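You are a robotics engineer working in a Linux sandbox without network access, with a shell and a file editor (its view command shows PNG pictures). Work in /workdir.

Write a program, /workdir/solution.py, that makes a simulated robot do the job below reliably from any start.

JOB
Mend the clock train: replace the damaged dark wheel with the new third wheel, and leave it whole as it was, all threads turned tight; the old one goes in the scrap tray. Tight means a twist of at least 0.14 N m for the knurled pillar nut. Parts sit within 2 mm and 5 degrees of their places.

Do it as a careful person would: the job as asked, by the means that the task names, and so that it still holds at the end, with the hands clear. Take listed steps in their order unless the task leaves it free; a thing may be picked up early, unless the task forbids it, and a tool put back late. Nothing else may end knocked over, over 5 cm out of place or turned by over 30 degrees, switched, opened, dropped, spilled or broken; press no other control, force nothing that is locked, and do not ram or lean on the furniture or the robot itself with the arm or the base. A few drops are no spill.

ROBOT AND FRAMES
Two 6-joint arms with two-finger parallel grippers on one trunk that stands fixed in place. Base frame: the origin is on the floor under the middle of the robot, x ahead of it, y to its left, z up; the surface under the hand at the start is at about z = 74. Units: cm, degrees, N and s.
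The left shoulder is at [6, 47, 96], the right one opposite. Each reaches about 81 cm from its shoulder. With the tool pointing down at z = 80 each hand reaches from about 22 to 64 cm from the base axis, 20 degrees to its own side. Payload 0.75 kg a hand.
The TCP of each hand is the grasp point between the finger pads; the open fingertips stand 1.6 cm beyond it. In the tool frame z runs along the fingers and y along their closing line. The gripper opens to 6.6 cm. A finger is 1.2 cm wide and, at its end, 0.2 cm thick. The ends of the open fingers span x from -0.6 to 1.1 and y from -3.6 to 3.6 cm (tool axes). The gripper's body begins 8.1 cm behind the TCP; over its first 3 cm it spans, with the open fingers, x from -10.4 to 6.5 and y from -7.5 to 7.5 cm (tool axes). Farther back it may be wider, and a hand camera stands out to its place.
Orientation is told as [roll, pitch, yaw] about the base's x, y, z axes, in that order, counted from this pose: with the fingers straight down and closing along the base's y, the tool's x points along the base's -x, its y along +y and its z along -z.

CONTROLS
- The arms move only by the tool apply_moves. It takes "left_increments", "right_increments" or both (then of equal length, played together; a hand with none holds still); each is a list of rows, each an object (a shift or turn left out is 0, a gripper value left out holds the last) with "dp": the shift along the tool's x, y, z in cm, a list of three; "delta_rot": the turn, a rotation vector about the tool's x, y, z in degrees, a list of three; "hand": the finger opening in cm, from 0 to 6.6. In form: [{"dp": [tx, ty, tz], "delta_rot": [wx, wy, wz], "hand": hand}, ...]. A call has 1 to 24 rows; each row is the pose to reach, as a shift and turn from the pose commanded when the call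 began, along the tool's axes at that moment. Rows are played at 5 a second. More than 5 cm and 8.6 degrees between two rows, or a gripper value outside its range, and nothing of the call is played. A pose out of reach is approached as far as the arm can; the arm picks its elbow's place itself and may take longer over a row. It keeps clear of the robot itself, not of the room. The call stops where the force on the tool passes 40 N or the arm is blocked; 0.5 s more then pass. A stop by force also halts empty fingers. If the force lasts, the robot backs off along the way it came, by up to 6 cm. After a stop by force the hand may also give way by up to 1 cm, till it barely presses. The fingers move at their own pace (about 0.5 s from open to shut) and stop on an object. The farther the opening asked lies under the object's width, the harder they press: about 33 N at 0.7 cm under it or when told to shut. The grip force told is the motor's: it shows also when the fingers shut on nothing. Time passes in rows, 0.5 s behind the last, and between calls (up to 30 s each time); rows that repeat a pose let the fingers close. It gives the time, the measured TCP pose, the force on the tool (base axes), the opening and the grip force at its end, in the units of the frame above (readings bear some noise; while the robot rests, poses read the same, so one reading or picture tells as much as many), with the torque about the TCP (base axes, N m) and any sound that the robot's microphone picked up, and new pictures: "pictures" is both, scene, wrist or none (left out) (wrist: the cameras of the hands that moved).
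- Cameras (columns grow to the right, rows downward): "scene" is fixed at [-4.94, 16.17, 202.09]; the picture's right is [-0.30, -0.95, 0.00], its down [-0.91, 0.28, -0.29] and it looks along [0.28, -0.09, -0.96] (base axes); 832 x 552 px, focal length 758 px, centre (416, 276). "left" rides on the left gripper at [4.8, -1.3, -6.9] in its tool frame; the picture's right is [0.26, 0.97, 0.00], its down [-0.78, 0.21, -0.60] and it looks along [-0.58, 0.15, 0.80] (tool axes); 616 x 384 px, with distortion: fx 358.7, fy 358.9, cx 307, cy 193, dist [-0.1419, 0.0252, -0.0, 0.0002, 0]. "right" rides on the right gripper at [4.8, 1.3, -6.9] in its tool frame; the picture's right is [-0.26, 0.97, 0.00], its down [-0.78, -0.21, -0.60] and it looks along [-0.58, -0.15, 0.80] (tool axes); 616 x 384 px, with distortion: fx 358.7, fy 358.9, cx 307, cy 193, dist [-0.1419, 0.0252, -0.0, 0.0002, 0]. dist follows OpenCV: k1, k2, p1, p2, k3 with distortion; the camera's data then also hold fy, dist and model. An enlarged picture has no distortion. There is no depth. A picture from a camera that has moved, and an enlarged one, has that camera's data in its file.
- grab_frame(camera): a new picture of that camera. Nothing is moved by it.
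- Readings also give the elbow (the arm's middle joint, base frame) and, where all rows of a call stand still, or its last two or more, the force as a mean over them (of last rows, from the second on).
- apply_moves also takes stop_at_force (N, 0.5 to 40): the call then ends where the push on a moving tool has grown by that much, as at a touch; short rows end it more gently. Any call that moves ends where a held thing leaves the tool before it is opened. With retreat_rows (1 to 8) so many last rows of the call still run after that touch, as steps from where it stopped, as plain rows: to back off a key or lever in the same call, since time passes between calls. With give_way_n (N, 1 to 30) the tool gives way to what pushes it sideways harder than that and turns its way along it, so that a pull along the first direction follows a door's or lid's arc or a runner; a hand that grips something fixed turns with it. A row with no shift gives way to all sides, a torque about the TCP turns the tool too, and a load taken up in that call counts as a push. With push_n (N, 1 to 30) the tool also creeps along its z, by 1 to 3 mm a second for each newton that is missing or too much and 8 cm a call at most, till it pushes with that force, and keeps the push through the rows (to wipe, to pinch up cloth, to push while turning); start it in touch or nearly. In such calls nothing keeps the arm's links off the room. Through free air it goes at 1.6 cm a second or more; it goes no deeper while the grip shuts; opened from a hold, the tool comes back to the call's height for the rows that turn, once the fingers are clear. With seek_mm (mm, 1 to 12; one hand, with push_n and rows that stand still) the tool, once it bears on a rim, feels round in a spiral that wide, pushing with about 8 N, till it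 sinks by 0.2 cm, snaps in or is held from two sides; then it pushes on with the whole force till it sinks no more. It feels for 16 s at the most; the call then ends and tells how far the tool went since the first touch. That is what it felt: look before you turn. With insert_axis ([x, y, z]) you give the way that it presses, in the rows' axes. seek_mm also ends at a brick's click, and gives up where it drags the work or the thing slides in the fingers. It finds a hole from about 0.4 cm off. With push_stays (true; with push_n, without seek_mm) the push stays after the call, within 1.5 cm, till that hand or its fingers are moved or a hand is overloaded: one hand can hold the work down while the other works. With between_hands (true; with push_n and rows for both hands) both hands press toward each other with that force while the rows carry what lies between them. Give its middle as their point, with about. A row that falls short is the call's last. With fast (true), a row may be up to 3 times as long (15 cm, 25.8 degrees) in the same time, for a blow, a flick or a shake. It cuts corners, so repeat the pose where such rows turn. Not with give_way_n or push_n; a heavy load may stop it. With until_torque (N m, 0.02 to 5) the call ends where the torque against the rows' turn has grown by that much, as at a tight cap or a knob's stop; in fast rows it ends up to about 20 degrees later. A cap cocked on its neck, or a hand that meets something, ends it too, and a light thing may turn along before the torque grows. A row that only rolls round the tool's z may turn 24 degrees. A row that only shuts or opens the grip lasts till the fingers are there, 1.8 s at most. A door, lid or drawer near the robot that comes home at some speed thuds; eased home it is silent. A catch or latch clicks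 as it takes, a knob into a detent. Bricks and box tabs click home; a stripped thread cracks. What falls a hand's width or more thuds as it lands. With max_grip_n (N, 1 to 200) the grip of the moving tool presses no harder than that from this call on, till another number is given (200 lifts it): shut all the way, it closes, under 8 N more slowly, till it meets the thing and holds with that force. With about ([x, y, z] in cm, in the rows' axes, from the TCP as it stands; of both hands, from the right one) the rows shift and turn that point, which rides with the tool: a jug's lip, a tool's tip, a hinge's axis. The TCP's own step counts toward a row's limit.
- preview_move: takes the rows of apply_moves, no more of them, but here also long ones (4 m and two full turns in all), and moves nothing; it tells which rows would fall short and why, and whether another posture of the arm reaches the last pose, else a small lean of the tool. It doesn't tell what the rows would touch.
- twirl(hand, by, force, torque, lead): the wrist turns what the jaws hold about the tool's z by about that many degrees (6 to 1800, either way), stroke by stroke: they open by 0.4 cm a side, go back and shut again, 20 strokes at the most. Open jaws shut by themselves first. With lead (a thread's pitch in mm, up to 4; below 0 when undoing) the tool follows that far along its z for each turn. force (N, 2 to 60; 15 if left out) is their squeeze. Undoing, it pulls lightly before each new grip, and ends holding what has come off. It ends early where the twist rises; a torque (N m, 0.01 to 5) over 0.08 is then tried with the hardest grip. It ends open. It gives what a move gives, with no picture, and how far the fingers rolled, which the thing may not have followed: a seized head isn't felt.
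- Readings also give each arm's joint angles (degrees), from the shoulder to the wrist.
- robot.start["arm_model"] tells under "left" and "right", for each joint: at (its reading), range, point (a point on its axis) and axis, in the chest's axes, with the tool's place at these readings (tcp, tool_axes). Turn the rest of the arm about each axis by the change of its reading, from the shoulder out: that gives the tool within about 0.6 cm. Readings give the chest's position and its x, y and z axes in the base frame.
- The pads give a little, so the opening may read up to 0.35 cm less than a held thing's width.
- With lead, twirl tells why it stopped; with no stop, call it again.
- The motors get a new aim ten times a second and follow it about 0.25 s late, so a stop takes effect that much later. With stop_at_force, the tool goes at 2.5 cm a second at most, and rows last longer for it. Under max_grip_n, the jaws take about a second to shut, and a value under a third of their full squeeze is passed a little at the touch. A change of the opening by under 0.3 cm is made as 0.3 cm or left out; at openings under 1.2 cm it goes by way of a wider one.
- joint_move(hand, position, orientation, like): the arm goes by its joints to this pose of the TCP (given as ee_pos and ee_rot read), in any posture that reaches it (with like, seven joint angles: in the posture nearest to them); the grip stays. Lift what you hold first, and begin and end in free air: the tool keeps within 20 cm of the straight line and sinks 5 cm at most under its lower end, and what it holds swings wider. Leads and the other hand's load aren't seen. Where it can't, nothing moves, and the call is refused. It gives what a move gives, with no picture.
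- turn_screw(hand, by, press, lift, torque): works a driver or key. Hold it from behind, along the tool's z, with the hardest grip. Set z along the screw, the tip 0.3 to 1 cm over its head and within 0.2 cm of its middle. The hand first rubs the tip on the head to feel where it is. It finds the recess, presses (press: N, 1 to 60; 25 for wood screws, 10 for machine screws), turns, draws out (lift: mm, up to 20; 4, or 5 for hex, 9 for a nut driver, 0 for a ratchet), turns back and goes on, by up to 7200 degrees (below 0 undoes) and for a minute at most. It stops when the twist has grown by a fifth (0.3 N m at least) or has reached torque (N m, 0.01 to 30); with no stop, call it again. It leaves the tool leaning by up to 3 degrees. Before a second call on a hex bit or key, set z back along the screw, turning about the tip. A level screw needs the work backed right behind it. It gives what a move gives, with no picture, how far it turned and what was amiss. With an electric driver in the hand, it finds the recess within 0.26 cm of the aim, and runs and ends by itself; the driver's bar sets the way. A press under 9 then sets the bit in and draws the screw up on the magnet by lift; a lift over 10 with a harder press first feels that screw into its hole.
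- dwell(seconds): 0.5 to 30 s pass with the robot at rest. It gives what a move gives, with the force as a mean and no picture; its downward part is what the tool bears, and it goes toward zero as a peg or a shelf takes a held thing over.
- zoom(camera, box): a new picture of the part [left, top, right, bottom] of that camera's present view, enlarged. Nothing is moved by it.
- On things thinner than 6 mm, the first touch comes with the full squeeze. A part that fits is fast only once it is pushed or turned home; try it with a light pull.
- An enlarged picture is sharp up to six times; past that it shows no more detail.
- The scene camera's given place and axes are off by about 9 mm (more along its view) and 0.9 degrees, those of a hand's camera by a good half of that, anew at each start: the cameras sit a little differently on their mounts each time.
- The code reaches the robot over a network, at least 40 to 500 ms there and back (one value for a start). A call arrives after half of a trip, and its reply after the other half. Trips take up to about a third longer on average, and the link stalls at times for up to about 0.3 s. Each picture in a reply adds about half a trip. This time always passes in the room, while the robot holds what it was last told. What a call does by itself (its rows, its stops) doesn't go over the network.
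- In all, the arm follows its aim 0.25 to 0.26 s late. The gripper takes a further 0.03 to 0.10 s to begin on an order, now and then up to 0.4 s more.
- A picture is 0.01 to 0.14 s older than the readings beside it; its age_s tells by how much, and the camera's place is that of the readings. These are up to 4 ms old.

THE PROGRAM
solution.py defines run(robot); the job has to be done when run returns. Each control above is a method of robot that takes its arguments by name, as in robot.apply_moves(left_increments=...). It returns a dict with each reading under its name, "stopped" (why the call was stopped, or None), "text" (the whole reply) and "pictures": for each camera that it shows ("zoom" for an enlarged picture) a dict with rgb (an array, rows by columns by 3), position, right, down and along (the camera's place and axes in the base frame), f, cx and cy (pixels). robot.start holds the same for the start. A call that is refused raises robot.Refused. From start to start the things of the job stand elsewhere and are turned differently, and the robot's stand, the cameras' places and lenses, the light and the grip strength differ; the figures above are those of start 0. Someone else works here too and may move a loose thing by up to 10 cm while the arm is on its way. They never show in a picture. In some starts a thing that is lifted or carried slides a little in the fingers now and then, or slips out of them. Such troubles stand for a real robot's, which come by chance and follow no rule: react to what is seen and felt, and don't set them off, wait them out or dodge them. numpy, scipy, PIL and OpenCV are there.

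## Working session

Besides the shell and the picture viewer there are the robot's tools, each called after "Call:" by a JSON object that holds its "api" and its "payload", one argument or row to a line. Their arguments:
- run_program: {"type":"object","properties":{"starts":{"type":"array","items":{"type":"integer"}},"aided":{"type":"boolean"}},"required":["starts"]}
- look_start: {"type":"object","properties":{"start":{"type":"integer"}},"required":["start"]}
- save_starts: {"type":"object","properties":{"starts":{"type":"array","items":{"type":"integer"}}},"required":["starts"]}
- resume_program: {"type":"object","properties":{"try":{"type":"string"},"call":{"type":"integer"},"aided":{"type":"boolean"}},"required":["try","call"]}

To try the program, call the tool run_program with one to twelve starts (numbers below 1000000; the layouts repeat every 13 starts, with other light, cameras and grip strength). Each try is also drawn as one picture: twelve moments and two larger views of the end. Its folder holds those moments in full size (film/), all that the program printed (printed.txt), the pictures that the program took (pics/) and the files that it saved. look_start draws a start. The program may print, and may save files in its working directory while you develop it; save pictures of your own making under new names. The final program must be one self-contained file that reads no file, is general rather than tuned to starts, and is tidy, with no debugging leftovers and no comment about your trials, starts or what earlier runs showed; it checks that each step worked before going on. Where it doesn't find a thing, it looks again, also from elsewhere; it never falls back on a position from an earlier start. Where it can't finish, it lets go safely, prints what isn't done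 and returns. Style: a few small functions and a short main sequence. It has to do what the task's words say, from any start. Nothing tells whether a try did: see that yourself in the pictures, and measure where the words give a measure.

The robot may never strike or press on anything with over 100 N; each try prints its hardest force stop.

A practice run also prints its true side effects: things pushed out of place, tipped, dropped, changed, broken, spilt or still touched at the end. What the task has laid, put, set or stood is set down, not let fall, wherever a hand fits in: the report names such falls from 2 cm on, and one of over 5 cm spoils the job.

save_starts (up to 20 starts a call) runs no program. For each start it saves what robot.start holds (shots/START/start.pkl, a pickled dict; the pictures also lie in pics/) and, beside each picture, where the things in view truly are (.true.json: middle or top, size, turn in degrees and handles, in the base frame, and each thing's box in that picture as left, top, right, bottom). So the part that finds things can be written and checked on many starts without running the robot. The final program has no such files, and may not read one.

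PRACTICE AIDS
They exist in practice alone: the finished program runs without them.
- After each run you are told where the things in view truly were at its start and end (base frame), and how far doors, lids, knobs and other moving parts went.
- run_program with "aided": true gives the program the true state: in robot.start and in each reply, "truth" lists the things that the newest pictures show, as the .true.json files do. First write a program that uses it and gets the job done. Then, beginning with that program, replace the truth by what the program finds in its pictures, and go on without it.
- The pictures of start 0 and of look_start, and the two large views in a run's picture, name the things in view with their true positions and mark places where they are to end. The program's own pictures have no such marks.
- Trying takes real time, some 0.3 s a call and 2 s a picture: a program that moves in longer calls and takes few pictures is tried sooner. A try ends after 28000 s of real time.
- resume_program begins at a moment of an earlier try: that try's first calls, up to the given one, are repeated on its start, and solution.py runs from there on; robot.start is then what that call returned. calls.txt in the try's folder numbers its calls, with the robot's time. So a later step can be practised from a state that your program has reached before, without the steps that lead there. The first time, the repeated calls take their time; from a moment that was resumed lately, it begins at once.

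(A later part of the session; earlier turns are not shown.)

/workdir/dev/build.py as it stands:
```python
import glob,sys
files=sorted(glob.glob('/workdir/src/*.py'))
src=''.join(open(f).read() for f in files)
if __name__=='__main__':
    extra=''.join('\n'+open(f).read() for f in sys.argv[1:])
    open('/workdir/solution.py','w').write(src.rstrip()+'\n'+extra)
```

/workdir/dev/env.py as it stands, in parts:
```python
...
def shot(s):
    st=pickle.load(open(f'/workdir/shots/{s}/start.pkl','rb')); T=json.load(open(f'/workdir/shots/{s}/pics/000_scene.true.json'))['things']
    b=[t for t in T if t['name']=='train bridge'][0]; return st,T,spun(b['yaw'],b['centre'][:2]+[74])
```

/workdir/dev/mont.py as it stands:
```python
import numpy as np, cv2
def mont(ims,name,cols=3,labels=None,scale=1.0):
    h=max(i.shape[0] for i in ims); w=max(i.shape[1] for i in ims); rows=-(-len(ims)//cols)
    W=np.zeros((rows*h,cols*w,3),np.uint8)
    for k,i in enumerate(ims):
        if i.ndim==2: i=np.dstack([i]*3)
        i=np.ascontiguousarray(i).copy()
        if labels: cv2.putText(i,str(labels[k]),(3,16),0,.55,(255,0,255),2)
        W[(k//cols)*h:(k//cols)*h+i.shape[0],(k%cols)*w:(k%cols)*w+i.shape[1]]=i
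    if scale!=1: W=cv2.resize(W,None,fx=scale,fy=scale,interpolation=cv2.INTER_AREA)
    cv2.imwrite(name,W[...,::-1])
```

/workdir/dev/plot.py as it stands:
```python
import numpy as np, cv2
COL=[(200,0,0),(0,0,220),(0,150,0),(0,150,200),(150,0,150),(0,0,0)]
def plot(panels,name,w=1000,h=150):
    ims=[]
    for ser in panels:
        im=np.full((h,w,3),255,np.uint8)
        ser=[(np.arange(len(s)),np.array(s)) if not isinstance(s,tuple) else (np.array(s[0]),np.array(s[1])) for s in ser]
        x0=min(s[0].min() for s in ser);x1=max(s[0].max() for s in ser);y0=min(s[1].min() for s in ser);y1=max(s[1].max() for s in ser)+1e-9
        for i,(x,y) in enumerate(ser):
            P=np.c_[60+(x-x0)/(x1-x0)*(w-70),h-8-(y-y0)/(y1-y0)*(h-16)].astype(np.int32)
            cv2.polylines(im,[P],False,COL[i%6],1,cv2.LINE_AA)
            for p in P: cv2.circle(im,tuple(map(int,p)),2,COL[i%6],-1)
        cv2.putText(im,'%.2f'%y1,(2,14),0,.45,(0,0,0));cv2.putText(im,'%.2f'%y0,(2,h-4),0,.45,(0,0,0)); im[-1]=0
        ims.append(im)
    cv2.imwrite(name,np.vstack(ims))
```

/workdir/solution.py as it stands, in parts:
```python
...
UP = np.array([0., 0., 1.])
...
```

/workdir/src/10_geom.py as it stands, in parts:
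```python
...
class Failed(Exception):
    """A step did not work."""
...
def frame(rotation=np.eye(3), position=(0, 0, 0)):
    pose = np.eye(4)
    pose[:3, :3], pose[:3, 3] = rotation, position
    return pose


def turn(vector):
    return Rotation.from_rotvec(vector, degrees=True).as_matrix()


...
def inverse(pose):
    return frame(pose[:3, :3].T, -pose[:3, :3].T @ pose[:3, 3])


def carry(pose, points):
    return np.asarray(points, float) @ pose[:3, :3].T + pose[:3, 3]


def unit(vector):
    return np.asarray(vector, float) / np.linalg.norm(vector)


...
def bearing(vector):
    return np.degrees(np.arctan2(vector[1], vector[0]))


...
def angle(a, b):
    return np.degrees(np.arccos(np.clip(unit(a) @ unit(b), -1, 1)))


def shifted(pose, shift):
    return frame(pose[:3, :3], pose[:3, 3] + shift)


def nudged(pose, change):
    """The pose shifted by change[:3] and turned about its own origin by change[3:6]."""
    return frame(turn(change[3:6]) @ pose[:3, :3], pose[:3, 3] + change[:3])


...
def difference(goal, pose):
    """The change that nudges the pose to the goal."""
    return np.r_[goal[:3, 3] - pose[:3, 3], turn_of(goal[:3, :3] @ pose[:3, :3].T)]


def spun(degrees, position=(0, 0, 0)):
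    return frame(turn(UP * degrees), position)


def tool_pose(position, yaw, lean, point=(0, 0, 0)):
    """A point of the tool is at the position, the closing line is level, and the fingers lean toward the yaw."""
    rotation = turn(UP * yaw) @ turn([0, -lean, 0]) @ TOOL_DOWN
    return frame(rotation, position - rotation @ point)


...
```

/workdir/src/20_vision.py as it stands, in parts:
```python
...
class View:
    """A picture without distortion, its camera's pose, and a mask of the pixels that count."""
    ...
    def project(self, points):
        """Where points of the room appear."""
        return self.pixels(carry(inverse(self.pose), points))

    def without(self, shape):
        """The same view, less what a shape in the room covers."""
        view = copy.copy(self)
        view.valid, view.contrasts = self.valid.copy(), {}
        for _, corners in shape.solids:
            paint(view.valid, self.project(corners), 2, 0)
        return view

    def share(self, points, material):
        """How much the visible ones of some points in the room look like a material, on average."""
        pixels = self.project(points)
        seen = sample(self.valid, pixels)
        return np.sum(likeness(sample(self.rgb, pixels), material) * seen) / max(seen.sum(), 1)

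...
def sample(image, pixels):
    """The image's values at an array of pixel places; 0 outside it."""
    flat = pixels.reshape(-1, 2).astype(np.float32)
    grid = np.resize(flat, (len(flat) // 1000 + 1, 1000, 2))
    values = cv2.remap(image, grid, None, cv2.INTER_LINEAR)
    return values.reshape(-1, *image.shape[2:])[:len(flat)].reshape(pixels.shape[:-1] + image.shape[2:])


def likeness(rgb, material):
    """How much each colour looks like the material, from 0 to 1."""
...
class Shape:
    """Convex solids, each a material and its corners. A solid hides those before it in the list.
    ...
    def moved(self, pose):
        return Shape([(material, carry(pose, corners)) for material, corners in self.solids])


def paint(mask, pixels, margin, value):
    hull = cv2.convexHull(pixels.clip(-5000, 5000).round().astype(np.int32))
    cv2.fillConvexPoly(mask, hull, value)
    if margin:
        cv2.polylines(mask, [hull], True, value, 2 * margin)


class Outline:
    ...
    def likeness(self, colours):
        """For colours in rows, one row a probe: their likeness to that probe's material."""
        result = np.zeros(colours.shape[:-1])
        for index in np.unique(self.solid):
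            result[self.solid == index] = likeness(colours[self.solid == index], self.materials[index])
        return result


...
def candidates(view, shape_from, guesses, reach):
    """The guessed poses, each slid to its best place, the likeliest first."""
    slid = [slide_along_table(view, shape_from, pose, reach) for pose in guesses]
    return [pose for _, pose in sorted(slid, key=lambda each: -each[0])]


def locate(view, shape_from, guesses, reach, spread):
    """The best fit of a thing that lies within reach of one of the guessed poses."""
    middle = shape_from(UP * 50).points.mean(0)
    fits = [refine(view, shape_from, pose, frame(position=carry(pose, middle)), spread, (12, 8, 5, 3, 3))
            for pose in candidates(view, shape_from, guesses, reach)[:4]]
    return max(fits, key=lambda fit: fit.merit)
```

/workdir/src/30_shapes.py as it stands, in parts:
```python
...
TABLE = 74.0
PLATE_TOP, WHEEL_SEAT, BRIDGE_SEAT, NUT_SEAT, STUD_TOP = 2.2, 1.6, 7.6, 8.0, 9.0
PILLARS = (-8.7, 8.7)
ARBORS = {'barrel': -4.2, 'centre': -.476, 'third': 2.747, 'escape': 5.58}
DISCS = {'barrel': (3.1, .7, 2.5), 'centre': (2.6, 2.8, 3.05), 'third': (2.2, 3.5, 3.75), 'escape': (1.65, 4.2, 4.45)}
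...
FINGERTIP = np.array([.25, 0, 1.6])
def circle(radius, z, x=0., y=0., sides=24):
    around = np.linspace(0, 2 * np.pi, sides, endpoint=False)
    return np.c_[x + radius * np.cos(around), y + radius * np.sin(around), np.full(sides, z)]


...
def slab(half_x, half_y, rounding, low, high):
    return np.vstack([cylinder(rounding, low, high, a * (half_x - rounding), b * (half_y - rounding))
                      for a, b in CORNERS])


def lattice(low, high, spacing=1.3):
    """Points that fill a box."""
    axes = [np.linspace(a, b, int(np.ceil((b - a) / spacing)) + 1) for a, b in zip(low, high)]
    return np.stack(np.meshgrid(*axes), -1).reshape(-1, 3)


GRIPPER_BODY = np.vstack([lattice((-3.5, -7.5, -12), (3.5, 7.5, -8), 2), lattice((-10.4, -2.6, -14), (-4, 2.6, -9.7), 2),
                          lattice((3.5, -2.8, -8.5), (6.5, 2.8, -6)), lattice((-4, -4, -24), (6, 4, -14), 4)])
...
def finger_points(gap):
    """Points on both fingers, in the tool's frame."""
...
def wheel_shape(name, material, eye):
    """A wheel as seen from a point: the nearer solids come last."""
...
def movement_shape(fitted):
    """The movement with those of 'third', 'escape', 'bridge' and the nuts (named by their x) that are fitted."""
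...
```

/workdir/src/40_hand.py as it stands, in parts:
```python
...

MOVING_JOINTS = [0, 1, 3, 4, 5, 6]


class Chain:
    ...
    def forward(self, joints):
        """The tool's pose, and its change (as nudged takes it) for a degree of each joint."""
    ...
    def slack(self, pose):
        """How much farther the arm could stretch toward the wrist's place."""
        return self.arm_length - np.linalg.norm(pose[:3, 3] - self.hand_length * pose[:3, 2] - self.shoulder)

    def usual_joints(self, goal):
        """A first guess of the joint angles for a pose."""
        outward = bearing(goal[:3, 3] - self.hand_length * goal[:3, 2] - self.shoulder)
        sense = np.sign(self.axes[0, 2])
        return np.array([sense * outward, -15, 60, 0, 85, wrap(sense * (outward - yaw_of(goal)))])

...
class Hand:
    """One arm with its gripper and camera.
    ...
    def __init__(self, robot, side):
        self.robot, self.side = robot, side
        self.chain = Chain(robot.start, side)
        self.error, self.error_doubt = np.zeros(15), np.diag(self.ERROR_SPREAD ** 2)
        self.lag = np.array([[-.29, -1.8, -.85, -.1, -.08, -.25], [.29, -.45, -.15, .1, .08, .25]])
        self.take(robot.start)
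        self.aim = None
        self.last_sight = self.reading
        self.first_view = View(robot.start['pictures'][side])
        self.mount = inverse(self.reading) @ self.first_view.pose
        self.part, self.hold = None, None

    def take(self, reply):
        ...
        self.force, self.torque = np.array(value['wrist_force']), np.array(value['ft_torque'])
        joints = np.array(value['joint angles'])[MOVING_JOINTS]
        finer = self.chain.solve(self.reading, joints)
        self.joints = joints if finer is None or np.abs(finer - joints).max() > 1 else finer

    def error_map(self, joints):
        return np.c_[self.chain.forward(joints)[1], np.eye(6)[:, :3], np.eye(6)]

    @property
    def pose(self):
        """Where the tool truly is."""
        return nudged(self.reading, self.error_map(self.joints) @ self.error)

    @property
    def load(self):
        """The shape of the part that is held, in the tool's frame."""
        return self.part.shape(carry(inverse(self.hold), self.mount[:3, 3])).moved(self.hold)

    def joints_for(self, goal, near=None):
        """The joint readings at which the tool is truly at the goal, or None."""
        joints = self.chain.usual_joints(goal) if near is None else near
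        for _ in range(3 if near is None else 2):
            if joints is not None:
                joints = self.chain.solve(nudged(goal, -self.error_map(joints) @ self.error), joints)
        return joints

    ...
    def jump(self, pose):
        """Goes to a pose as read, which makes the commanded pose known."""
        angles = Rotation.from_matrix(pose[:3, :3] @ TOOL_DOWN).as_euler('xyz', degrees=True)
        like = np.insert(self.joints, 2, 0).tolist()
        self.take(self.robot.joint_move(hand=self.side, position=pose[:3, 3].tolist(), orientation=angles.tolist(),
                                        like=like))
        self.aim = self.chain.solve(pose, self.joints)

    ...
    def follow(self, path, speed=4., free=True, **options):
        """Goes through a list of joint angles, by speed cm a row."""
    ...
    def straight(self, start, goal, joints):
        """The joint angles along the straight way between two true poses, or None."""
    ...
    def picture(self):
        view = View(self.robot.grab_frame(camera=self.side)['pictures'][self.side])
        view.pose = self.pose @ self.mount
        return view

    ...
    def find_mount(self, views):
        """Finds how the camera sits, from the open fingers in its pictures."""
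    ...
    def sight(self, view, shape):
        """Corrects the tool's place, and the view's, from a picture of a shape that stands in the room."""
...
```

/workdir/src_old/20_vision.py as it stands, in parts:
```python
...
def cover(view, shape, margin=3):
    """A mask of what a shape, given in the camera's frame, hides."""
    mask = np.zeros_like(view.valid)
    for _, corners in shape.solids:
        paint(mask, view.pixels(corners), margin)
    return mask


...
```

```bash
cd /workdir; cat > src/50_bench.py <<'E'


# ---------------------------------------------------------------- the things and the table

class Thing:
    """Something on the table: it has a shape, the rests in which it may lie, and a pose once it is found."""
    rests, pose, half_height = (np.eye(4),), None, 0

    def guesses(self, place):
        """The ways in which it may lie at a place."""
        return [spun(azimuth, (*place[:2], TABLE)) @ rest for rest in self.rests for azimuth in self.azimuths]

    def middle(self, pose):
        return carry(pose, UP * self.half_height)

    @property
    def bulk(self):
        """The room that it takes up."""
        return self.shape(UP * 50).moved(self.pose)


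class Movement(Thing):
    name, azimuths, radius = 'movement', range(0, 180, 8), 13

    def __init__(self):
        self.fitted = {'third', 'escape', 'bridge', *PILLARS}

    def shape(self, eye):
        return movement_shape(self.fitted)


class Tray(Thing):
    name, azimuths, radius, floor = 'scrap tray', range(0, 180, 15), 9, .4

    def shape(self, eye):
        return Shape([('red', slab(5.5, 6.5, .4, 0, 2.4))])

    @property
    def bulk(self):
        walls = [slab(.3, 6.5, .1, 0, 2.4) + (side * 5.2, 0, 0) for side in (-1, 1)]
        walls += [slab(5.5, .3, .1, 0, 2.4) + (0, side * 6.2, 0) for side in (-1, 1)]
        return Shape([(None, solid) for solid in walls + [slab(5.5, 6.5, .4, 0, self.floor)]]).moved(self.pose)


class Part(Thing):
    """A part of the movement, with the ways to hold it. A grasp is the tool's pose in the part's frame.

    Held at one of its leans, the part can be fitted; the other holds only serve to move it. It meets its hole
    or stud at the height entry over its seat, and is clear of everything at the height lift.
    """
    spins, other_holds = range(0, 360, 15), ()

    def __init__(self, name, key, movement, place):
        self.name, self.key = name, key
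        self.pose = self.seat = movement.pose @ frame(position=place)
        self.fitted = True

    def grasp(self, spin, lean, height=None):
        height = self.lowest_hold + .5 * abs(np.sin(np.radians(lean))) if height is None else height
        return tool_pose(UP * height, spin, lean, self.pad_point(lean))

    def pad_point(self, lean):
        return FINGERTIP


class Nut(Part):
    shape = staticmethod(nut_shape)
    width, opening, radius, lowest_hold, half_height = 2.16, 3.3, 2, .3, .7
    entry, lift, leans, azimuths = STUD_TOP - NUT_SEAT, 3., (0, 15, 23, 30, 37), (0,)
    footprint = circle(1.7, 0)

    def pad_point(self, lean):
        """An upright tool holds the nut on its own axis, so that its last joint alone can turn it."""
        return FINGERTIP if lean else FINGERTIP * UP


class Bridge(Part):
    shape = staticmethod(bridge_shape)
    width, opening, radius, lowest_hold, half_height = 2., 3.4, 10, .05, .2
    entry, lift, leans, azimuths, spins = STUD_TOP - BRIDGE_SEAT, 3.5, (0, 12, 24), range(0, 360, 6), (0, 180)
    footprint = np.vstack([lattice((-9.7, -1, 0), (9.7, 1, 0)), lattice((-1, -1.8, 0), (1, 1.8, 0))])


class Wheel(Part):
    width, opening, radius, half_height = .6, 1.6, 4, 3.3
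    entry, lift, leans, azimuths = PLATE_TOP - WHEEL_SEAT, 8., (27, 20, 34), range(0, 360, 20)
    other_holds = [(lean, None) for lean in (-27, -45, -60, 45, 60)] + [(-88, 1.5), (88, 1.5)]
    footprint = np.vstack([lattice((-3, -.8, 0), (3, .8, 0)), lattice((-.5, -2.4, 0), (2.5, 2.4, 0))])

    def __init__(self, name, key, movement, material='brass'):
        super().__init__(name, key, movement, (ARBORS[key], 0, WHEEL_SEAT))
        radius, low, high = DISCS[key]
        self.material, self.lowest_hold = material, high + .5
        self.rests = [self.lying(tilt, height) for tilt, height in (
            (np.degrees(np.arctan2(low, radius - .15)), .13), (np.degrees(np.arctan2(6.6 - high, -radius)), None),
            (30, .1), (45, .1))]

    @staticmethod
    def lying(tilt, height):
        """The wheel tipped over by so much, with its middle over the origin; on its top pivot without a height."""
        axis = turn([0, tilt, 0])[:, 2]
        return frame(turn([0, tilt, 0]), (-3.3 * axis[0], 0, -6.6 * axis[2] if height is None else height))

    def shape(self, eye):
        return wheel_shape(self.key, self.material, eye)


class Bench:
    """The table as the scene camera shows it, in square cells: what is free, and how high the rest may stand."""
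    CELL, CORNER, SIZE, CLUTTER = .25, np.array([0, -70]), (380, 560), 3.

    def __init__(self, view, centre):
        self.places = np.dstack(np.mgrid[:self.SIZE[0], :self.SIZE[1]]) * self.CELL + self.CORNER
        pixels = view.project(np.dstack([self.places, np.full(self.SIZE, TABLE)]))
        colours, seen = sample(cv2.blur(view.rgb, (3, 3)), pixels), sample(view.valid, pixels)
        mat, paper = ((likeness(colours, name) * seen > .5).astype(np.uint8) for name in ('mat', 'paper'))
        self.mat = self.tidied(mat, 1, 3, 1)
        self.leaflets = self.slopes(self.tidied(paper, 5, 25, 41), centre[:2])

    @staticmethod
    def tidied(mask, grain, holes, specks):
        for operation, size in ((cv2.MORPH_OPEN, grain), (cv2.MORPH_CLOSE, holes), (cv2.MORPH_OPEN, specks)):
            mask = cv2.morphologyEx(mask, operation, np.ones((size, size), np.uint8))
        return mask

    def slopes(self, paper, centre):
        """Each sheet of paper is taken for a leaflet that rises steeply from its edge nearest to the centre."""
        heights = np.zeros(self.SIZE)
        for contour in cv2.findContours(paper, cv2.RETR_EXTERNAL, cv2.CHAIN_APPROX_SIMPLE)[0]:
            inside = cv2.fillPoly(np.zeros_like(paper), [contour], 1) > 0
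            offsets = self.places[inside] - centre
            nearest = offsets[np.linalg.norm(offsets, axis=1).argmin()]
            heights[inside] = np.clip(2.9 * (offsets - nearest) @ unit(nearest), 1, 28)
        return heights

    def cells(self, points):
        return np.clip((points[..., :2] - self.CORNER) / self.CELL + .5, 0, np.array(self.SIZE) - 1).astype(int)

    def read(self, layer, points):
        cells = self.cells(points)
        return layer[cells[..., 0], cells[..., 1]]

    def update(self, shapes):
        """Takes in the shapes that are known to stand on the table."""
        tops = np.zeros(self.SIZE, np.float32)
        solids = [corners for shape in shapes for _, corners in shape.solids]
        for corners in sorted(solids, key=lambda corners: corners[:, 2].max()):
            paint(tops, self.cells(corners)[:, ::-1], 0, corners[:, 2].max() - TABLE)
        self.room = cv2.distanceTransform(self.mat * (tops == 0), cv2.DIST_L2, 5) * self.CELL
        self.known = cv2.dilate(np.maximum(tops, self.leaflets), np.ones((3, 3), np.uint8))
        self.rough = cv2.dilate(np.maximum(self.known, self.CLUTTER * (self.room == 0)), np.ones((7, 7), np.uint8))

    def height_over(self, layer, points):
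        return np.min(points[:, 2] - self.read(layer, points)) - TABLE
E
cat > src/60_workshop.py <<'E'


# ---------------------------------------------------------------- finding things and moving about

class Workshop:
    """Both hands, the things on the table, and the ways to look and to move. One hand works at a time."""
    SEARCH_PLACES = [(x, y) for x in (32, 54) for y in (-24, 0, 24)]

    def __init__(self, robot):
        self.robot, self.busy, self.parts, self.camera_fix = robot, None, [], np.eye(4)
        self.hands = [Hand(robot, side) for side in ('right', 'left')]
        self.movement, self.tray = Movement(), Tray()

    def survey(self):
        """Finds the movement, the tray and the free mat, and lets each hand learn where it truly is."""
        for hand in self.hands:
            hand.jump(hand.home)
        seen = self.search(self.movement)
        self.movement.pose = spun(bearing(seen[:3, 0]), (*seen[:2, 3], TABLE))
        self.camera_fix = self.movement.pose @ inverse(seen)
        self.tray.pose = self.search(self.tray)
        self.bench = Bench(self.overview(), self.movement.pose[:3, 3])
        self.hands = [hand for hand in self.hands[::-1] if self.calibrate(hand)]
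        if not self.hands:
            raise Failed('no hand camera shows the movement')

    def calibrate(self, hand):
        """Looks at the movement from afar, if need be from several places; tells whether it was made out."""
        self.take_stock()
        target, sight_line = carry(self.movement.pose, UP * 4), hand.mount[:3, :3] @ unit([0, -.1, 1])
        outward = bearing(target - hand.chain.shoulder)
        poses = [tool_pose(target, outward + yaw, lean, hand.mount[:3, 3] + 28 * sight_line)
                 for lean in (-8, 4, 16) for yaw in (-15, 15, -40, 40)]
        for pose in [pose for pose in poses if self.allowed(hand, pose, hand.gap, 5, 25)][:4]:
            self.travel(hand, pose)
            view = hand.picture()
            if hand.find_mount([hand.first_view, view]) and hand.sight(view, self.movement.bulk):
                self.check_direction(view)
                return True
        return False

    def check_direction(self, view):
        """Turns the movement's frame round if the bridge's jewels lie the other way."""
        rings = np.vstack([circle(.3, NUT_SEAT, x) for x in ARBORS.values()])
        self.movement.pose = max((self.movement.pose @ spun(half) for half in (0, 180)),
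                                 key=lambda pose: view.share(carry(pose, rings), 'no brass'))

    def others(self, thing=None):
        """The shapes of all that stands on the table, but for one thing and what the hands hold."""
        held = [hand.part for hand in self.hands]
        self.movement.fitted = {part.key for part in self.parts if part.fitted} if self.parts else self.movement.fitted
        things = [self.movement, self.tray] + [part for part in self.parts if not part.fitted and part not in held]
        shapes = [each.bulk for each in things if each is not thing and each.pose is not None]
        if thing in self.parts and thing.fitted:
            shapes[0] = movement_shape(self.movement.fitted - {thing.key}).moved(self.movement.pose)
        return shapes

    def take_stock(self, thing=None):
        self.bench.update(self.others(thing))

    def scene_view(self, reply):
        view = View(next(iter(reply['pictures'].values())))
        view.pose = self.camera_fix @ view.pose
        return view

    def overview(self):
        self.park()
        return self.scene_view(self.robot.grab_frame(camera='scene'))

    def close_up(self, overview, place, radius):
        size = np.array(overview.valid.shape[::-1])
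        half = np.minimum(size / size[1] * radius * overview.f / np.linalg.norm(place - overview.pose[:3, 3]), size / 2)
        middle = np.clip(overview.project(place), half, size - half)
        return self.scene_view(self.robot.zoom(camera='scene', box=np.r_[middle - half, middle + half].astype(int).tolist()))

    def spot(self, view, thing, place, reach, spread):
        """The pose of a thing that a view shows within reach of a place, or None."""
        fit = locate(view.without(*self.others(thing)), thing.shape, thing.guesses(place), reach, spread)
        return fit.pose if fit.support > .55 and fit.count > 30 else None

    def search(self, thing):
        """Looks for a thing all over the table with the scene camera, and gives its pose."""
        view, tried = self.overview(), []
        guesses = [pose for place in self.SEARCH_PLACES for pose in thing.guesses(place)]
        spread = [1, 1, 1.2, 1, 1, 6] if thing is self.movement else [.8, .8, .3, *thing.wobble]
        for pose in candidates(view.without(*self.others(thing)), thing.shape, guesses, 13):
            place = thing.middle(pose)
            if len(tried) < 6 and all(np.linalg.norm(place - other) > 3 for other in tried):
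                tried.append(place)
                found = self.spot(self.close_up(view, place, thing.radius + 4), thing, place, 3, spread)
                if found is not None:
                    return found
        raise Failed(f'the {thing.name} is nowhere to be seen')

    def look(self, hand):
        """A picture of a hand's camera; the hand's place is corrected by what it shows of the movement."""
        view = hand.picture()
        hand.sight(view, self.others()[0])
        return view

    def allowed(self, hand, pose, gap, margin=-.1, bend=17):
        """Whether a hand can take a pose with its elbow and wrist bent, and clear of the things and the robot."""
        if min(self.bench.height_over(self.bench.known, carry(pose, finger_points(round(gap, 1)))),
               self.bench.height_over(self.bench.rough, carry(pose, GRIPPER_BODY)) - .9) < margin:
            return False
        joints = hand.joints_for(pose)
        return joints is not None and joints[2] > bend and joints[4] > 12 and hand.clear_of_trunk(joints, gap)

    def raised(self, hand, pose, height):
        """The pose lifted till fingers and load are at a height, and drawn in as far as the arm's length demands."""
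        pose = shifted(pose, UP * max(0, height - carry(pose, hand.lowest_points()).min(0)[2]))
        for _ in range(12):
            joints = hand.joints_for(pose)
            if joints is not None and joints[2] > 14:
                break
            pose = shifted(pose, .6 * unit((hand.chain.shoulder - pose[:3, 3]) * [1, 1, 0]))
        return pose

    def passable(self, hand, start, end):
        """Whether the way between two sets of joint angles leads through free air."""
        points = np.vstack([hand.lowest_points(), GRIPPER_BODY])
        return all(self.bench.height_over(self.bench.rough, carry(hand.pose_at(joints), points)) > 1.2
                   and hand.clear_of_trunk(joints, hand.gap) for joints in np.linspace(start, end, 25)[1:-1])

    def travel(self, hand, goal, gap=None):
        """Takes a hand to a pose: up, over whatever lies between, and down."""
        if self.busy is not hand:
            self.park()
        self.busy = hand
        self.take_stock()
        for height in (86, 91, 97, 103):
            first, second = (self.raised(hand, pose, height) for pose in (hand.pose, goal))
            up, top = hand.straight(hand.pose, first, hand.joints), hand.joints_for(second)
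            down = None if top is None else hand.straight(second, goal, top)
            if up and down and self.passable(hand, up[-1], top):
                return hand.follow(up + [top] + down, gap=gap)
        raise Failed(f'the {hand.side} hand finds no free way')

    def park(self):
        """Takes the hand that is at work out of the way."""
        if self.busy:
            self.travel(self.busy, self.busy.home)
            self.busy = None
E
python3 - <<'E'
import re
p='/workdir/src/40_hand.py'; s=open(p).read()
s=s.replace('''        self.part, self.hold = None, None
''','''        self.home = tool_pose(self.chain.shoulder + (38, 0, 13), 0, 0)
        self.part, self.hold = None, None
''')
s=s.replace('''    @property
    def load(self):''','''    def pose_at(self, joints):
        return nudged(self.chain.forward(joints)[0], self.error_map(joints) @ self.error)

    def clear_of_trunk(self, joints, gap):
        points = carry(self.chain.forward(joints)[0], np.vstack([finger_points(round(gap, 1)), GRIPPER_BODY]))
        return not np.any((points[:, 0] < TRUNK_FRONT) & (points[:, 2] < TRUNK_TOP))

    def lowest_points(self):
        """Points on the fingers and their load, in the tool's frame."""
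        return np.vstack([finger_points(round(self.gap, 1))] + ([self.load.points] if self.part else []))

    @property
    def load(self):''')
s=s.replace('''MOVING_JOINTS = [0, 1, 3, 4, 5, 6]
''','''MOVING_JOINTS = [0, 1, 3, 4, 5, 6]
TRUNK_FRONT, TRUNK_TOP = 17.3, 86.
''')
s=s.replace("np.array([sense * outward, -15, 60,","np.array([sense * outward, 25, 60,")
s=s.replace('''        return self.arm_length - np.linalg.norm(pose[:3, 3] - self.hand_length * pose[:3, 2] - self.shoulder)''','''        wrist = pose[..., :3, 3] - self.hand_length * pose[..., :3, 2]
        return self.arm_length - np.linalg.norm(wrist - self.shoulder, axis=-1)''')
open(p,'w').write(s)
p='/workdir/src/20_vision.py'; s=open(p).read()
s=s.replace('''    def without(self, shape):
        """The same view, less what a shape in the room covers."""''','''    def without(self, *shapes):
        """The same view, less what shapes in the room cover."""''')
s=s.replace('''        for _, corners in shape.solids:
            paint(view.valid, self.project(corners), 2, 0)
''','''        for _, corners in (solid for shape in shapes for solid in shape.solids):
            if carry(inverse(self.pose), corners)[:, 2].max() > 1:
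                paint(view.valid, self.project(corners), 2, 0)
''')
open(p,'w').write(s)
p='/workdir/src/50_bench.py'; s=open(p).read()
s=s.replace("rests, pose, half_height = (np.eye(4),), None, 0","rests, pose, half_height, wobble = (np.eye(4),), None, 0, (1, 1, 8)")
s=s.replace("width, opening, radius, half_height = .6, 1.6, 4, 3.3","width, opening, radius, half_height, wobble = .6, 1.6, 4, 3.3, (10, 10, 10)")
open(p,'w').write(s)
E
cat > dev/t_common.py <<'E'
import pickle, time
np.set_printoptions(precision=2, suppress=True, linewidth=200)
class Count:
    def __init__(s, robot, n=0): s.__dict__.update(r=robot, n=n, start=robot.start, Refused=robot.Refused, last=robot.start, truth={})
    def __getattr__(s, k):
        f = getattr(s.r, k)
        def g(**kw):
            s.n += 1; r = f(**kw)
            if 'time' in r: s.last = r
            if 'pictures' in r and r['pictures']: s.truth = r.get('truth', [])
            x = [l for l in r['text'].split('\n') if not l.startswith(('left', 'right', 'chest', 'time'))]
            if x and k not in ('grab_frame', 'zoom'): print('   >>', ' | '.join(x)[:300])
            return r
        return g
class Pk(pickle.Pickler):
    def persistent_id(s, o):
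        if isinstance(o, Count): return 'robot'
        if isinstance(o, (Fit, View)): return 'none'
        if isinstance(o, type) and o.__name__ in globals() and globals()[o.__name__] is o and o.__module__ == Hand.__module__: return 'cls:' + o.__name__
def checkpoint(robot, name, obj):
    with open(name + '.ck', 'wb') as f: Pk(f).dump((robot.n, obj))
    print('CHECKPOINT', name, 'call', robot.n, 't', robot.last['time'])
def restore(robot, path):
    class U(pickle.Unpickler):
        def persistent_load(s, i): return robot if i == 'robot' else None if i == 'none' else globals()[i[4:]]
    robot.n, obj = U(open('/workdir/runs/' + path + '.ck', 'rb')).load(); return obj
KEEP = [0]
def keep(tag, view, **k):
    KEEP[0] += 1
    pickle.dump(dict(tag=tag, rgb=view.rgb.astype(np.uint8), valid=view.valid, f=view.f, centre=view.centre, vpose=view.pose, **k), open('k%03d_%s.pkl' % (KEEP[0], tag), 'wb'))
    return KEEP[0]
def tr(robot, *names): return [(t['name'][:6], t['centre'], t['yaw'], t['tilt']) for t in robot.truth if any(n in t['name'] for n in names) and 'centre' in t]
def wrapm(owner, name):
    def deco(w):
        f = getattr(owner, name) if not isinstance(owner, dict) else owner[name]
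        def g(*a, **k): return w(f, *a, **k)
        if isinstance(owner, dict): owner[name] = g
        else: setattr(owner, name, g)
    return deco
FITS = []
@wrapm(Fit, '__init__')
def _(f, s, *a, **k): f(s, *a, **k); FITS.append(s); del FITS[:-8]
@wrapm(Hand, 'sight')
def _(f, h, view, shape):
    FITS.clear(); before = h.pose; ok = f(h, view, shape); fit = max(FITS, key=lambda e: e.merit)
    n = keep('look', view, side=h.side, pose=h.pose, mount=h.mount, gap=h.gap, hold=h.hold, part=h.part and h.part.name, solids=shape.solids, truth=h.robot.truth)
    print('  sight k%d' % n, h.side[0], 't', h.robot.last['time'], ok, difference(h.pose, before), 'sup %.2f n %d' % (fit.support, fit.count), 'sd', np.sqrt(np.diag(fit.doubt))[:3]); return ok
@wrapm(Hand, 'find_mount')
def _(f, h, views):
    FITS.clear(); before = h.mount; ok = f(h, views); print('  mount', h.side, ok, difference(h.mount, before), 'sup %.2f' % max(e.support for e in FITS)); return ok
@wrapm(Hand, 'gauge')
def _(f, h, view, *a):
    FITS.clear(); before = h.hold; ok = f(h, view, *a); fit = max(FITS, key=lambda e: e.merit); P = h.pose @ h.hold
    print('  gauge', ok, fit.x, 'sup %.2f n %d' % (fit.support, fit.count), 'tilt %.1f' % angle(P[:3, 2], UP), tr(h.robot, h.part.name.split()[-2] if 'wheel' in h.part.name else h.part.name.split()[-1])); return ok
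@wrapm(Workshop, 'spot')
def _(f, w, view, thing, place, *a):
    FITS.clear(); t = time.process_time(); pose = f(w, view, thing, place, *a); fit = max(FITS, key=lambda e: e.merit)
    n = keep('spot', view, name=thing.name, place=place, fitpose=fit.pose, others=[s.solids for s in w.others(thing)], truth=w.robot.truth)
    print('  spot k%d' % n, thing.name, pose is not None, thing.middle(fit.pose), 'az %.0f tilt %.0f' % (bearing(fit.pose[:3, 2 if 'wheel' in thing.name else 0]), angle(fit.pose[:3, 2], UP)), 'sup %.2f n %d cpu %.1f' % (fit.support, fit.count, time.process_time() - t)); return pose
def state(h, tag, G=None, P=FINGERTIP):
    print(tag, 't', h.robot.last['time'], carry(h.pose, P) - (0 if G is None else carry(G, P)), 'gap', h.gap, h.squeeze, 'F', h.force, 'T', h.torque, 'lag', h.aim - h.joints)
E
cat > dev/t8.py <<'E'
@wrapm(Workshop, 'check_direction')
def _(f, w, view):
    rings = np.vstack([circle(.3, NUT_SEAT, x) for x in ARBORS.values()])
    print('  dir', [(round(bearing(P[:3, 0])), round(float(view.share(carry(P, rings), 'no brass')), 2), round(float(view.share(carry(P, circle(1.9, 5.35, ARBORS['third'])), 'dark')), 2)) for P in (w.movement.pose, w.movement.pose @ spun(180))]); f(w, view)
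def run(robot):
    robot = Count(robot); w = Workshop(robot); w.survey()
    new = Wheel('new third wheel', 'third', w.movement); new.fitted = False; new.pose = None
    checkpoint(robot, 'survey', w)
    keep('overview', w.overview()); print(tr(robot, 'bridge', 'third', 'tray'))
    new.pose = w.search(new); print('t', robot.last['time'], 'cpu', time.process_time())
    checkpoint(robot, 'found', (w, new))
E
python3 dev/build.py dev/t_common.py dev/t8.py; cat > /tmp/a.py <<'E'
exec(open('/workdir/dev/env.py').read())
for s in (0,2,6,11):
    st,T,M=shot(s); v=View(st['pictures']['scene'])
    for th in (Movement(),Tray()):
        t=time.time(); g=[p for pl in Workshop.SEARCH_PLACES for p in th.guesses(pl)]
        c=candidates(v,th.shape,g,13); print(s,th.name,[(p[:2,3].round(1).tolist(),round(bearing(p[:3,0]))) for p in c[:3]],round(time.time()-t,1))
    print(M[:2,3],bearing(M[:3,0]),[t['centre'] for t in T if t['name']=='scrap tray'])
E
python3 /tmp/a.py
```

```text
0 movement [([38.3, 2.9], 88), ([43.7, 9.0], 0), ([44.4, -2.7], 0)] 1.4
0 scrap tray [([35.6, -17.7], 90), ([34.9, -16.7], 0), ([35.9, -17.8], 165)] 0.2
[38.5  4. ] -89.99999999999999 [[35.5, -16.5, 75.2]]
2 movement [([51.8, -11.7], 40), ([52.0, -11.2], 48), ([52.1, -11.8], 48)] 1.8
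2 scrap tray [([35.2, -23.3], 45), ([35.0, -24.9], 135), ([35.6, -24.0], 120)] 0.2
[ 51.3 -10.3] -135.0 [[34.6, -22.6, 75.2]]
6 movement [([38.4, -1.6], 96), ([35.7, 19.8], 96), ([39.2, -1.5], 80)] 1.4
6 scrap tray [([35.2, -19.2], 0), ([36.3, -18.2], 90), ([33.5, -17.6], 0)] 0.2
[38.5  4. ] -89.99999999999999 [[35.5, -16.5, 75.2]]
11 movement [([40.4, 4.3], 88), ([41.5, 4.5], 88), ([46.3, 10.3], 0)] 1.6
11 scrap tray [([37.9, -16.1], 90), ([36.9, -17.1], 0), ([26.1, -13.5], 90)] 0.2
[38.5  4. ] -89.99999999999999 [[35.5, -16.5, 75.2]]
```

Call:
{"api": "run_program", "payload": {
  "starts": [2,6,11],
  "aided": true
}}

```text
start 2: the program ran to its end; ended at 26 s after 16 calls; force stops 0; side effects: none; picture: runs/014_start2/film.png
truly, at the start (base frame, cm): spring barrel middle [54.2, -7.3, 78.9], turned -135.0 degrees; centre wheel middle [51.6, -9.9, 78.9], turned -135.0 degrees; third wheel middle [50.6, 18.2, 75.7], turned 56.0 degrees; escape wheel middle [47.3, -14.2, 78.9], turned -135.0 degrees; train bridge middle [51.3, -10.3, 81.8], turned -135.0 degrees; knurled pillar nut middle [57.4, -4.1, 82.7], turned -135.0 degrees; knurled pillar nut middle [45.1, -16.4, 82.7], turned -135.0 degrees; damaged dark wheel middle [49.3, -12.2, 78.9], turned -135.0 degrees; scrap top [34.6, -22.6, 74.4], turned -135.0 degrees; scrap tray middle [34.6, -22.6, 75.2], turned -135.0 degrees; wheel block middle [55.6, 10.5, 75.0], turned -129.0 degrees; leaflet middle [72.5, -24.0, 87.3], turned -151.0 degrees
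truly, at the end (base frame, cm): spring barrel middle [54.2, -7.3, 78.9], turned -135.0 degrees; centre wheel middle [51.6, -9.9, 78.9], turned -135.0 degrees; third wheel middle [50.6, 18.2, 75.7], turned 56.0 degrees; escape wheel middle [47.3, -14.2, 78.9], turned -135.0 degrees; train bridge middle [51.3, -10.3, 81.8], turned -135.0 degrees; knurled pillar nut middle [57.4, -4.1, 82.7], turned -135.0 degrees; knurled pillar nut middle [45.1, -16.4, 82.7], turned -135.0 degrees; damaged dark wheel middle [49.3, -12.2, 78.9], turned -135.0 degrees; scrap top [34.6, -22.6, 74.4], turned -135.0 degrees; scrap tray middle [34.6, -22.6, 75.2], turned -135.0 degrees; leaflet middle [72.5, -24.0, 87.3], turned -151.0 degrees
  spot k1 movement True [ 52.22 -11.8   72.58] az 45 tilt 1 sup 0.67 n 492 cpu 0.4
  spot k2 scrap tray True [ 35.54 -24.1   73.78] az 44 tilt 1 sup 0.79 n 215 cpu 0.1
  mount left True [-0.84  0.82  1.12  0.15 -0.37 -0.23] sup 0.97
  sight k3 l t 11.5 True [ 0.86 -2.16  0.22  0.1  -2.09 -3.12] sup 0.77 n 374 sd [0.12 0.11 0.05]
  dir [(45, 0.04, 0.37), (-135, 0.85, 0.8)]
  mount right True [ 0.81 -0.4  -1.12  0.06  0.05 -0.08] sup 0.97
  sight k4 r t 20.4 True [ 0.7  -1.25 -0.01  1.39  0.62 -6.13] sup 0.82 n 466 sd [0.06 0.06 0.04]
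  dir [(-135, 0.95, 0.36), (45, 0.0, 0.0)]
CHECKPOINT survey call 12 t 20.4
[('third ', [50.6, 18.2, 75.7], 56.0, 60), ('train ', [51.3, -10.3, 81.8], -135.0, 0), ('scrap ', [34.6, -22.6, 75.2], -135.0, 0)]
  spot k6 new third wheel True [51.62 16.81 75.9 ] az 57 tilt 59 sup 0.69 n 136 cpu 0.3
t 24.3 cpu 5.793733004
CHECKPOINT found call 16 t 24.3

start 6: the program crashed; ended at 30 s after 21 calls; force stops 0; side effects: none; picture: runs/014_start6/film.png
truly, at the start (base frame, cm): spring barrel middle [38.5, 8.2, 78.9], turned -90.0 degrees; centre wheel middle [38.5, 4.5, 78.9], turned -90.0 degrees; third wheel middle [47.5, 6.8, 75.7], turned -34.0 degrees; escape wheel middle [38.5, -1.6, 78.9], turned -90.0 degrees; train bridge middle [38.5, 4.0, 81.8], turned -90.0 degrees; knurled pillar nut middle [38.5, 12.7, 82.7], turned -90.0 degrees; knurled pillar nut middle [38.5, -4.7, 82.7], turned -90.0 degrees; damaged dark wheel middle [38.5, 1.3, 78.9], turned -90.0 degrees; scrap top [35.5, -16.5, 74.4], turned -90.0 degrees; scrap tray middle [35.5, -16.5, 75.2], turned -90.0 degrees; wheel block middle [36.0, 23.0, 75.0], turned -90.0 degrees; sweep hand middle [25.5, 43.5, 76.1], turned -90.0 degrees; leaflet middle [67.4, 8.0, 87.3], turned -86.0 degrees; long clock hand middle [25.8, 49.0, 76.0], turned -90.0 degrees
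truly, at the end (base frame, cm): spring barrel middle [38.5, 8.2, 78.9], turned -90.0 degrees; centre wheel middle [38.5, 4.5, 78.9], turned -90.0 degrees; third wheel middle [47.5, 6.8, 75.7], turned -34.0 degrees; escape wheel middle [38.5, -1.6, 78.9], turned -90.0 degrees; train bridge middle [38.5, 4.0, 81.8], turned -90.0 degrees; knurled pillar nut middle [38.5, 12.7, 82.7], turned -90.0 degrees; knurled pillar nut middle [38.5, -4.7, 82.7], turned -90.0 degrees; damaged dark wheel middle [38.5, 1.3, 78.9], turned -90.0 degrees; scrap top [35.5, -16.5, 74.4], turned -90.0 degrees; glazed clock bezel middle [42.0, 54.5, 74.7], turned -90.0 degrees; long clock hand middle [25.8, 49.0, 76.0], turned -90.0 degrees; sweep hand middle [25.5, 43.5, 76.1], turned -90.0 degrees; short clock hand middle [24.9, 54.5, 76.0], turned -90.0 degrees; hands board middle [25.7, 53.0, 75.0], turned -90.0 degrees; wheel block middle [36.0, 23.0, 75.0], turned -90.0 degrees; wooden clock case middle [42.8, 73.5, 75.1], turned -90.0 degrees
  spot k1 movement True [38.56  4.35 73.56] az 90 tilt 1 sup 0.69 n 302 cpu 0.3
  spot k2 scrap tray True [ 35.66 -15.04  73.48] az 89 tilt 0 sup 0.89 n 150 cpu 0.1
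  mount left True [ 0.17 -0.54  0.04  0.46 -0.11 -0.39] sup 0.96
  sight k3 l t 11.1 True [-0.18  0.49  0.44 -1.35  2.65  1.05] sup 0.71 n 404 sd [0.11 0.14 0.09]
  dir [(90, 0.0, 0.31), (-90, 0.91, 0.44)]
  mount right True [ 0.2  -0.36 -0.48 -0.04 -0.06  0.03] sup 1.00
  sight k4 r t 19.8 True [-0.11  1.42 -0.22 -0.9  -6.11 -1.36] sup 0.79 n 414 sd [0.06 0.06 0.04]
  dir [(-90, 0.99, 0.38), (90, 0.0, 0.1)]
CHECKPOINT survey call 12 t 19.8
[('third ', [47.5, 6.8, 75.7], -34.0, 60), ('train ', [38.5, 4.0, 81.8], -90.0, 0)]
  spot k6 new third wheel False [45.84  3.32 76.43] az -41 tilt 47 sup 0.23 n 53 cpu 0.3
  spot k7 new third wheel False [ 57.55 -11.    75.8 ] az 138 tilt 58 sup 0.20 n 45 cpu 0.3
  spot k8 new third wheel False [47.    4.77 76.51] az -97 tilt 63 sup 0.25 n 61 cpu 0.3
  spot k9 new third wheel False [56.81  0.07 75.87] az 142 tilt 56 sup 0.18 n 39 cpu 0.3
  spot k10 new third wheel False [55.52 54.1  76.29] az 161 tilt 45 sup 0.18 n 36 cpu 0.3
  spot k11 new third wheel False [70.67 15.46 75.83] az 159 tilt 60 sup 0.23 n 48 cpu 0.3
Traceback (most recent call last):
  File "solution.py", line 1188, in run
    new.pose = w.search(new); print('t', robot.last['time'], 'cpu', time.process_time())
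               ~~~~~~~~^^^^^
  File "solution.py", line 1065, in search
    raise Failed(f'the {thing.name} is nowhere to be seen')
<run_path>.Failed: the new third wheel is nowhere to be seen

start 11: the program crashed; ended at 36 s after 21 calls; force stops 0; side effects: none; picture: runs/014_start11/film.png
truly, at the start (base frame, cm): spring barrel middle [38.5, 8.2, 78.9], turned -90.0 degrees; centre wheel middle [38.5, 4.5, 78.9], turned -90.0 degrees; third wheel middle [43.9, 7.4, 76.9], turned 176.0 degrees; escape wheel middle [38.5, -1.6, 78.9], turned -90.0 degrees; train bridge middle [38.5, 4.0, 81.8], turned -90.0 degrees; knurled pillar nut middle [38.5, 12.7, 82.7], turned -90.0 degrees; knurled pillar nut middle [38.5, -4.7, 82.7], turned -90.0 degrees; damaged dark wheel middle [38.5, 1.3, 78.9], turned -90.0 degrees; scrap top [35.5, -16.5, 74.4], turned -90.0 degrees; wheel block middle [36.0, 23.0, 75.0], turned -90.0 degrees; scrap tray middle [35.5, -16.5, 75.2], turned -90.0 degrees; leaflet middle [62.0, 15.7, 87.3], turned -85.0 degrees; sweep hand middle [25.5, 43.5, 76.1], turned -90.0 degrees; long clock hand middle [25.8, 49.0, 76.0], turned -90.0 degrees
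truly, at the end (base frame, cm): spring barrel middle [38.5, 8.2, 78.9], turned -90.0 degrees; centre wheel middle [38.5, 4.5, 78.9], turned -90.0 degrees; third wheel middle [43.9, 7.4, 76.9], turned 176.0 degrees; escape wheel middle [38.5, -1.6, 78.9], turned -90.0 degrees; train bridge middle [38.5, 4.0, 81.8], turned -90.0 degrees; knurled pillar nut middle [38.5, 12.7, 82.7], turned -90.0 degrees; knurled pillar nut middle [38.5, -4.7, 82.7], turned -90.0 degrees; damaged dark wheel middle [38.5, 1.3, 78.9], turned -90.0 degrees; scrap top [35.5, -16.5, 74.4], turned -90.0 degrees; glazed clock bezel middle [42.0, 54.5, 74.7], turned -90.0 degrees; long clock hand middle [25.8, 49.0, 76.0], turned -90.0 degrees; sweep hand middle [25.5, 43.5, 76.1], turned -90.0 degrees; hour stud middle [27.9, 59.8, 76.1], turned -90.0 degrees; short clock hand middle [24.9, 54.5, 76.0], turned -90.0 degrees; hands board middle [25.7, 53.0, 75.0], turned -90.0 degrees; hour stud middle [23.5, 59.8, 76.1], turned -90.0 degrees
  spot k1 movement True [40.7   4.54 74.19] az 90 tilt 1 sup 0.65 n 504 cpu 0.4
  spot k2 scrap tray True [ 37.58 -15.96  73.82] az 89 tilt 0 sup 0.80 n 207 cpu 0.1
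  mount left True [-0.61  0.53 -0.04  0.05 -0.01 -0.16] sup 0.91
  sight k3 l t 13.3 True [ 2.25  0.65 -0.12  0.37 -0.83  0.29] sup 0.64 n 342 sd [0.09 0.15 0.08]
  dir [(90, 0.0, 0.34), (-90, 1.0, 0.72)]
  mount right True [ 0.42  0.16 -0.49 -0.04 -0.05 -0.1 ] sup 0.96
  sight k4 r t 22.9 True [ 2.05  0.76 -0.11 -0.64 -0.94  1.1 ] sup 0.76 n 299 sd [0.11 0.09 0.04]
  dir [(-90, 0.97, 0.58), (90, 0.0, 0.17)]
CHECKPOINT survey call 12 t 22.9
[('third ', [43.9, 7.4, 76.9], 176.0, 28), ('train ', [38.5, 4.0, 81.8], -90.0, 0)]
  spot k6 new third wheel False [59.08 28.2  75.81] az 102 tilt 59 sup 0.29 n 61 cpu 0.3
  spot k7 new third wheel False [58.62 25.49 76.04] az -79 tilt 129 sup 0.20 n 51 cpu 0.3
  spot k8 new third wheel False [46.52  7.82 76.99] az -153 tilt 32 sup 0.26 n 43 cpu 0.3
  spot k9 new third wheel False [59.42 -5.26 75.81] az 3 tilt 60 sup 0.20 n 40 cpu 0.3
  spot k10 new third wheel False [59.42 -5.26 75.8 ] az 3 tilt 60 sup 0.19 n 39 cpu 0.3
  spot k11 new third wheel False [62.53 40.18 76.42] az 15 tilt 46 sup 0.19 n 42 cpu 0.4
Traceback (most recent call last):
  File "solution.py", line 1188, in run
    new.pose = w.search(new); print('t', robot.last['time'], 'cpu', time.process_time())
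               ~~~~~~~~^^^^^
  File "solution.py", line 1065, in search
    raise Failed(f'the {thing.name} is nowhere to be seen')
<run_path>.Failed: the new third wheel is nowhere to be seen
```

```bash
cd /workdir; cat >> dev/env.py <<'E'
def K(run,n): return pickle.load(open(glob.glob(f'/workdir/runs/{run}/k{n:03d}_*.pkl')[0],'rb'))
def kv(k):
    v=View.__new__(View); v.rgb=k['rgb'].astype(np.float32); v.valid=k['valid']; v.f=k['f']; v.centre=k['centre']; v.contrasts={}; v.pose=k['vpose']; return v
def savepng(ims,name,cols=2,size=None):
    size=size or ims[0].shape[1::-1]; ims=[cv2.resize(np.asarray(i).astype(np.uint8),size,interpolation=cv2.INTER_AREA) for i in ims]
    while len(ims)%cols: ims.append(np.zeros_like(ims[0]))
    cv2.imwrite('/tmp/'+name+'.png',np.vstack([np.hstack(ims[i:i+cols]) for i in range(0,len(ims),cols)])[...,::-1])
def loadck(path):
    class U(pickle.Unpickler):
        def persistent_load(s, i): return None if i in('robot','none') else globals()[i[4:]]
    return U(open('/workdir/runs/' + path + '.ck', 'rb')).load()[1]
E
cat > /tmp/a.py <<'E'
exec(open('/workdir/dev/env.py').read())
ims=[]
for r,n in (('014_start6',6),('014_start11',8)):
    k=K(r,n); v=kv(k).without(*[Shape(s) for s in k['others']]); im=v.rgb*(.6+.4*v.valid[...,None]); ims+=[K(r,5)['rgb'],im]
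savepng(ims,'a',2,(624,414))
E
python3 /tmp/a.py
```

```text
(no output)
```

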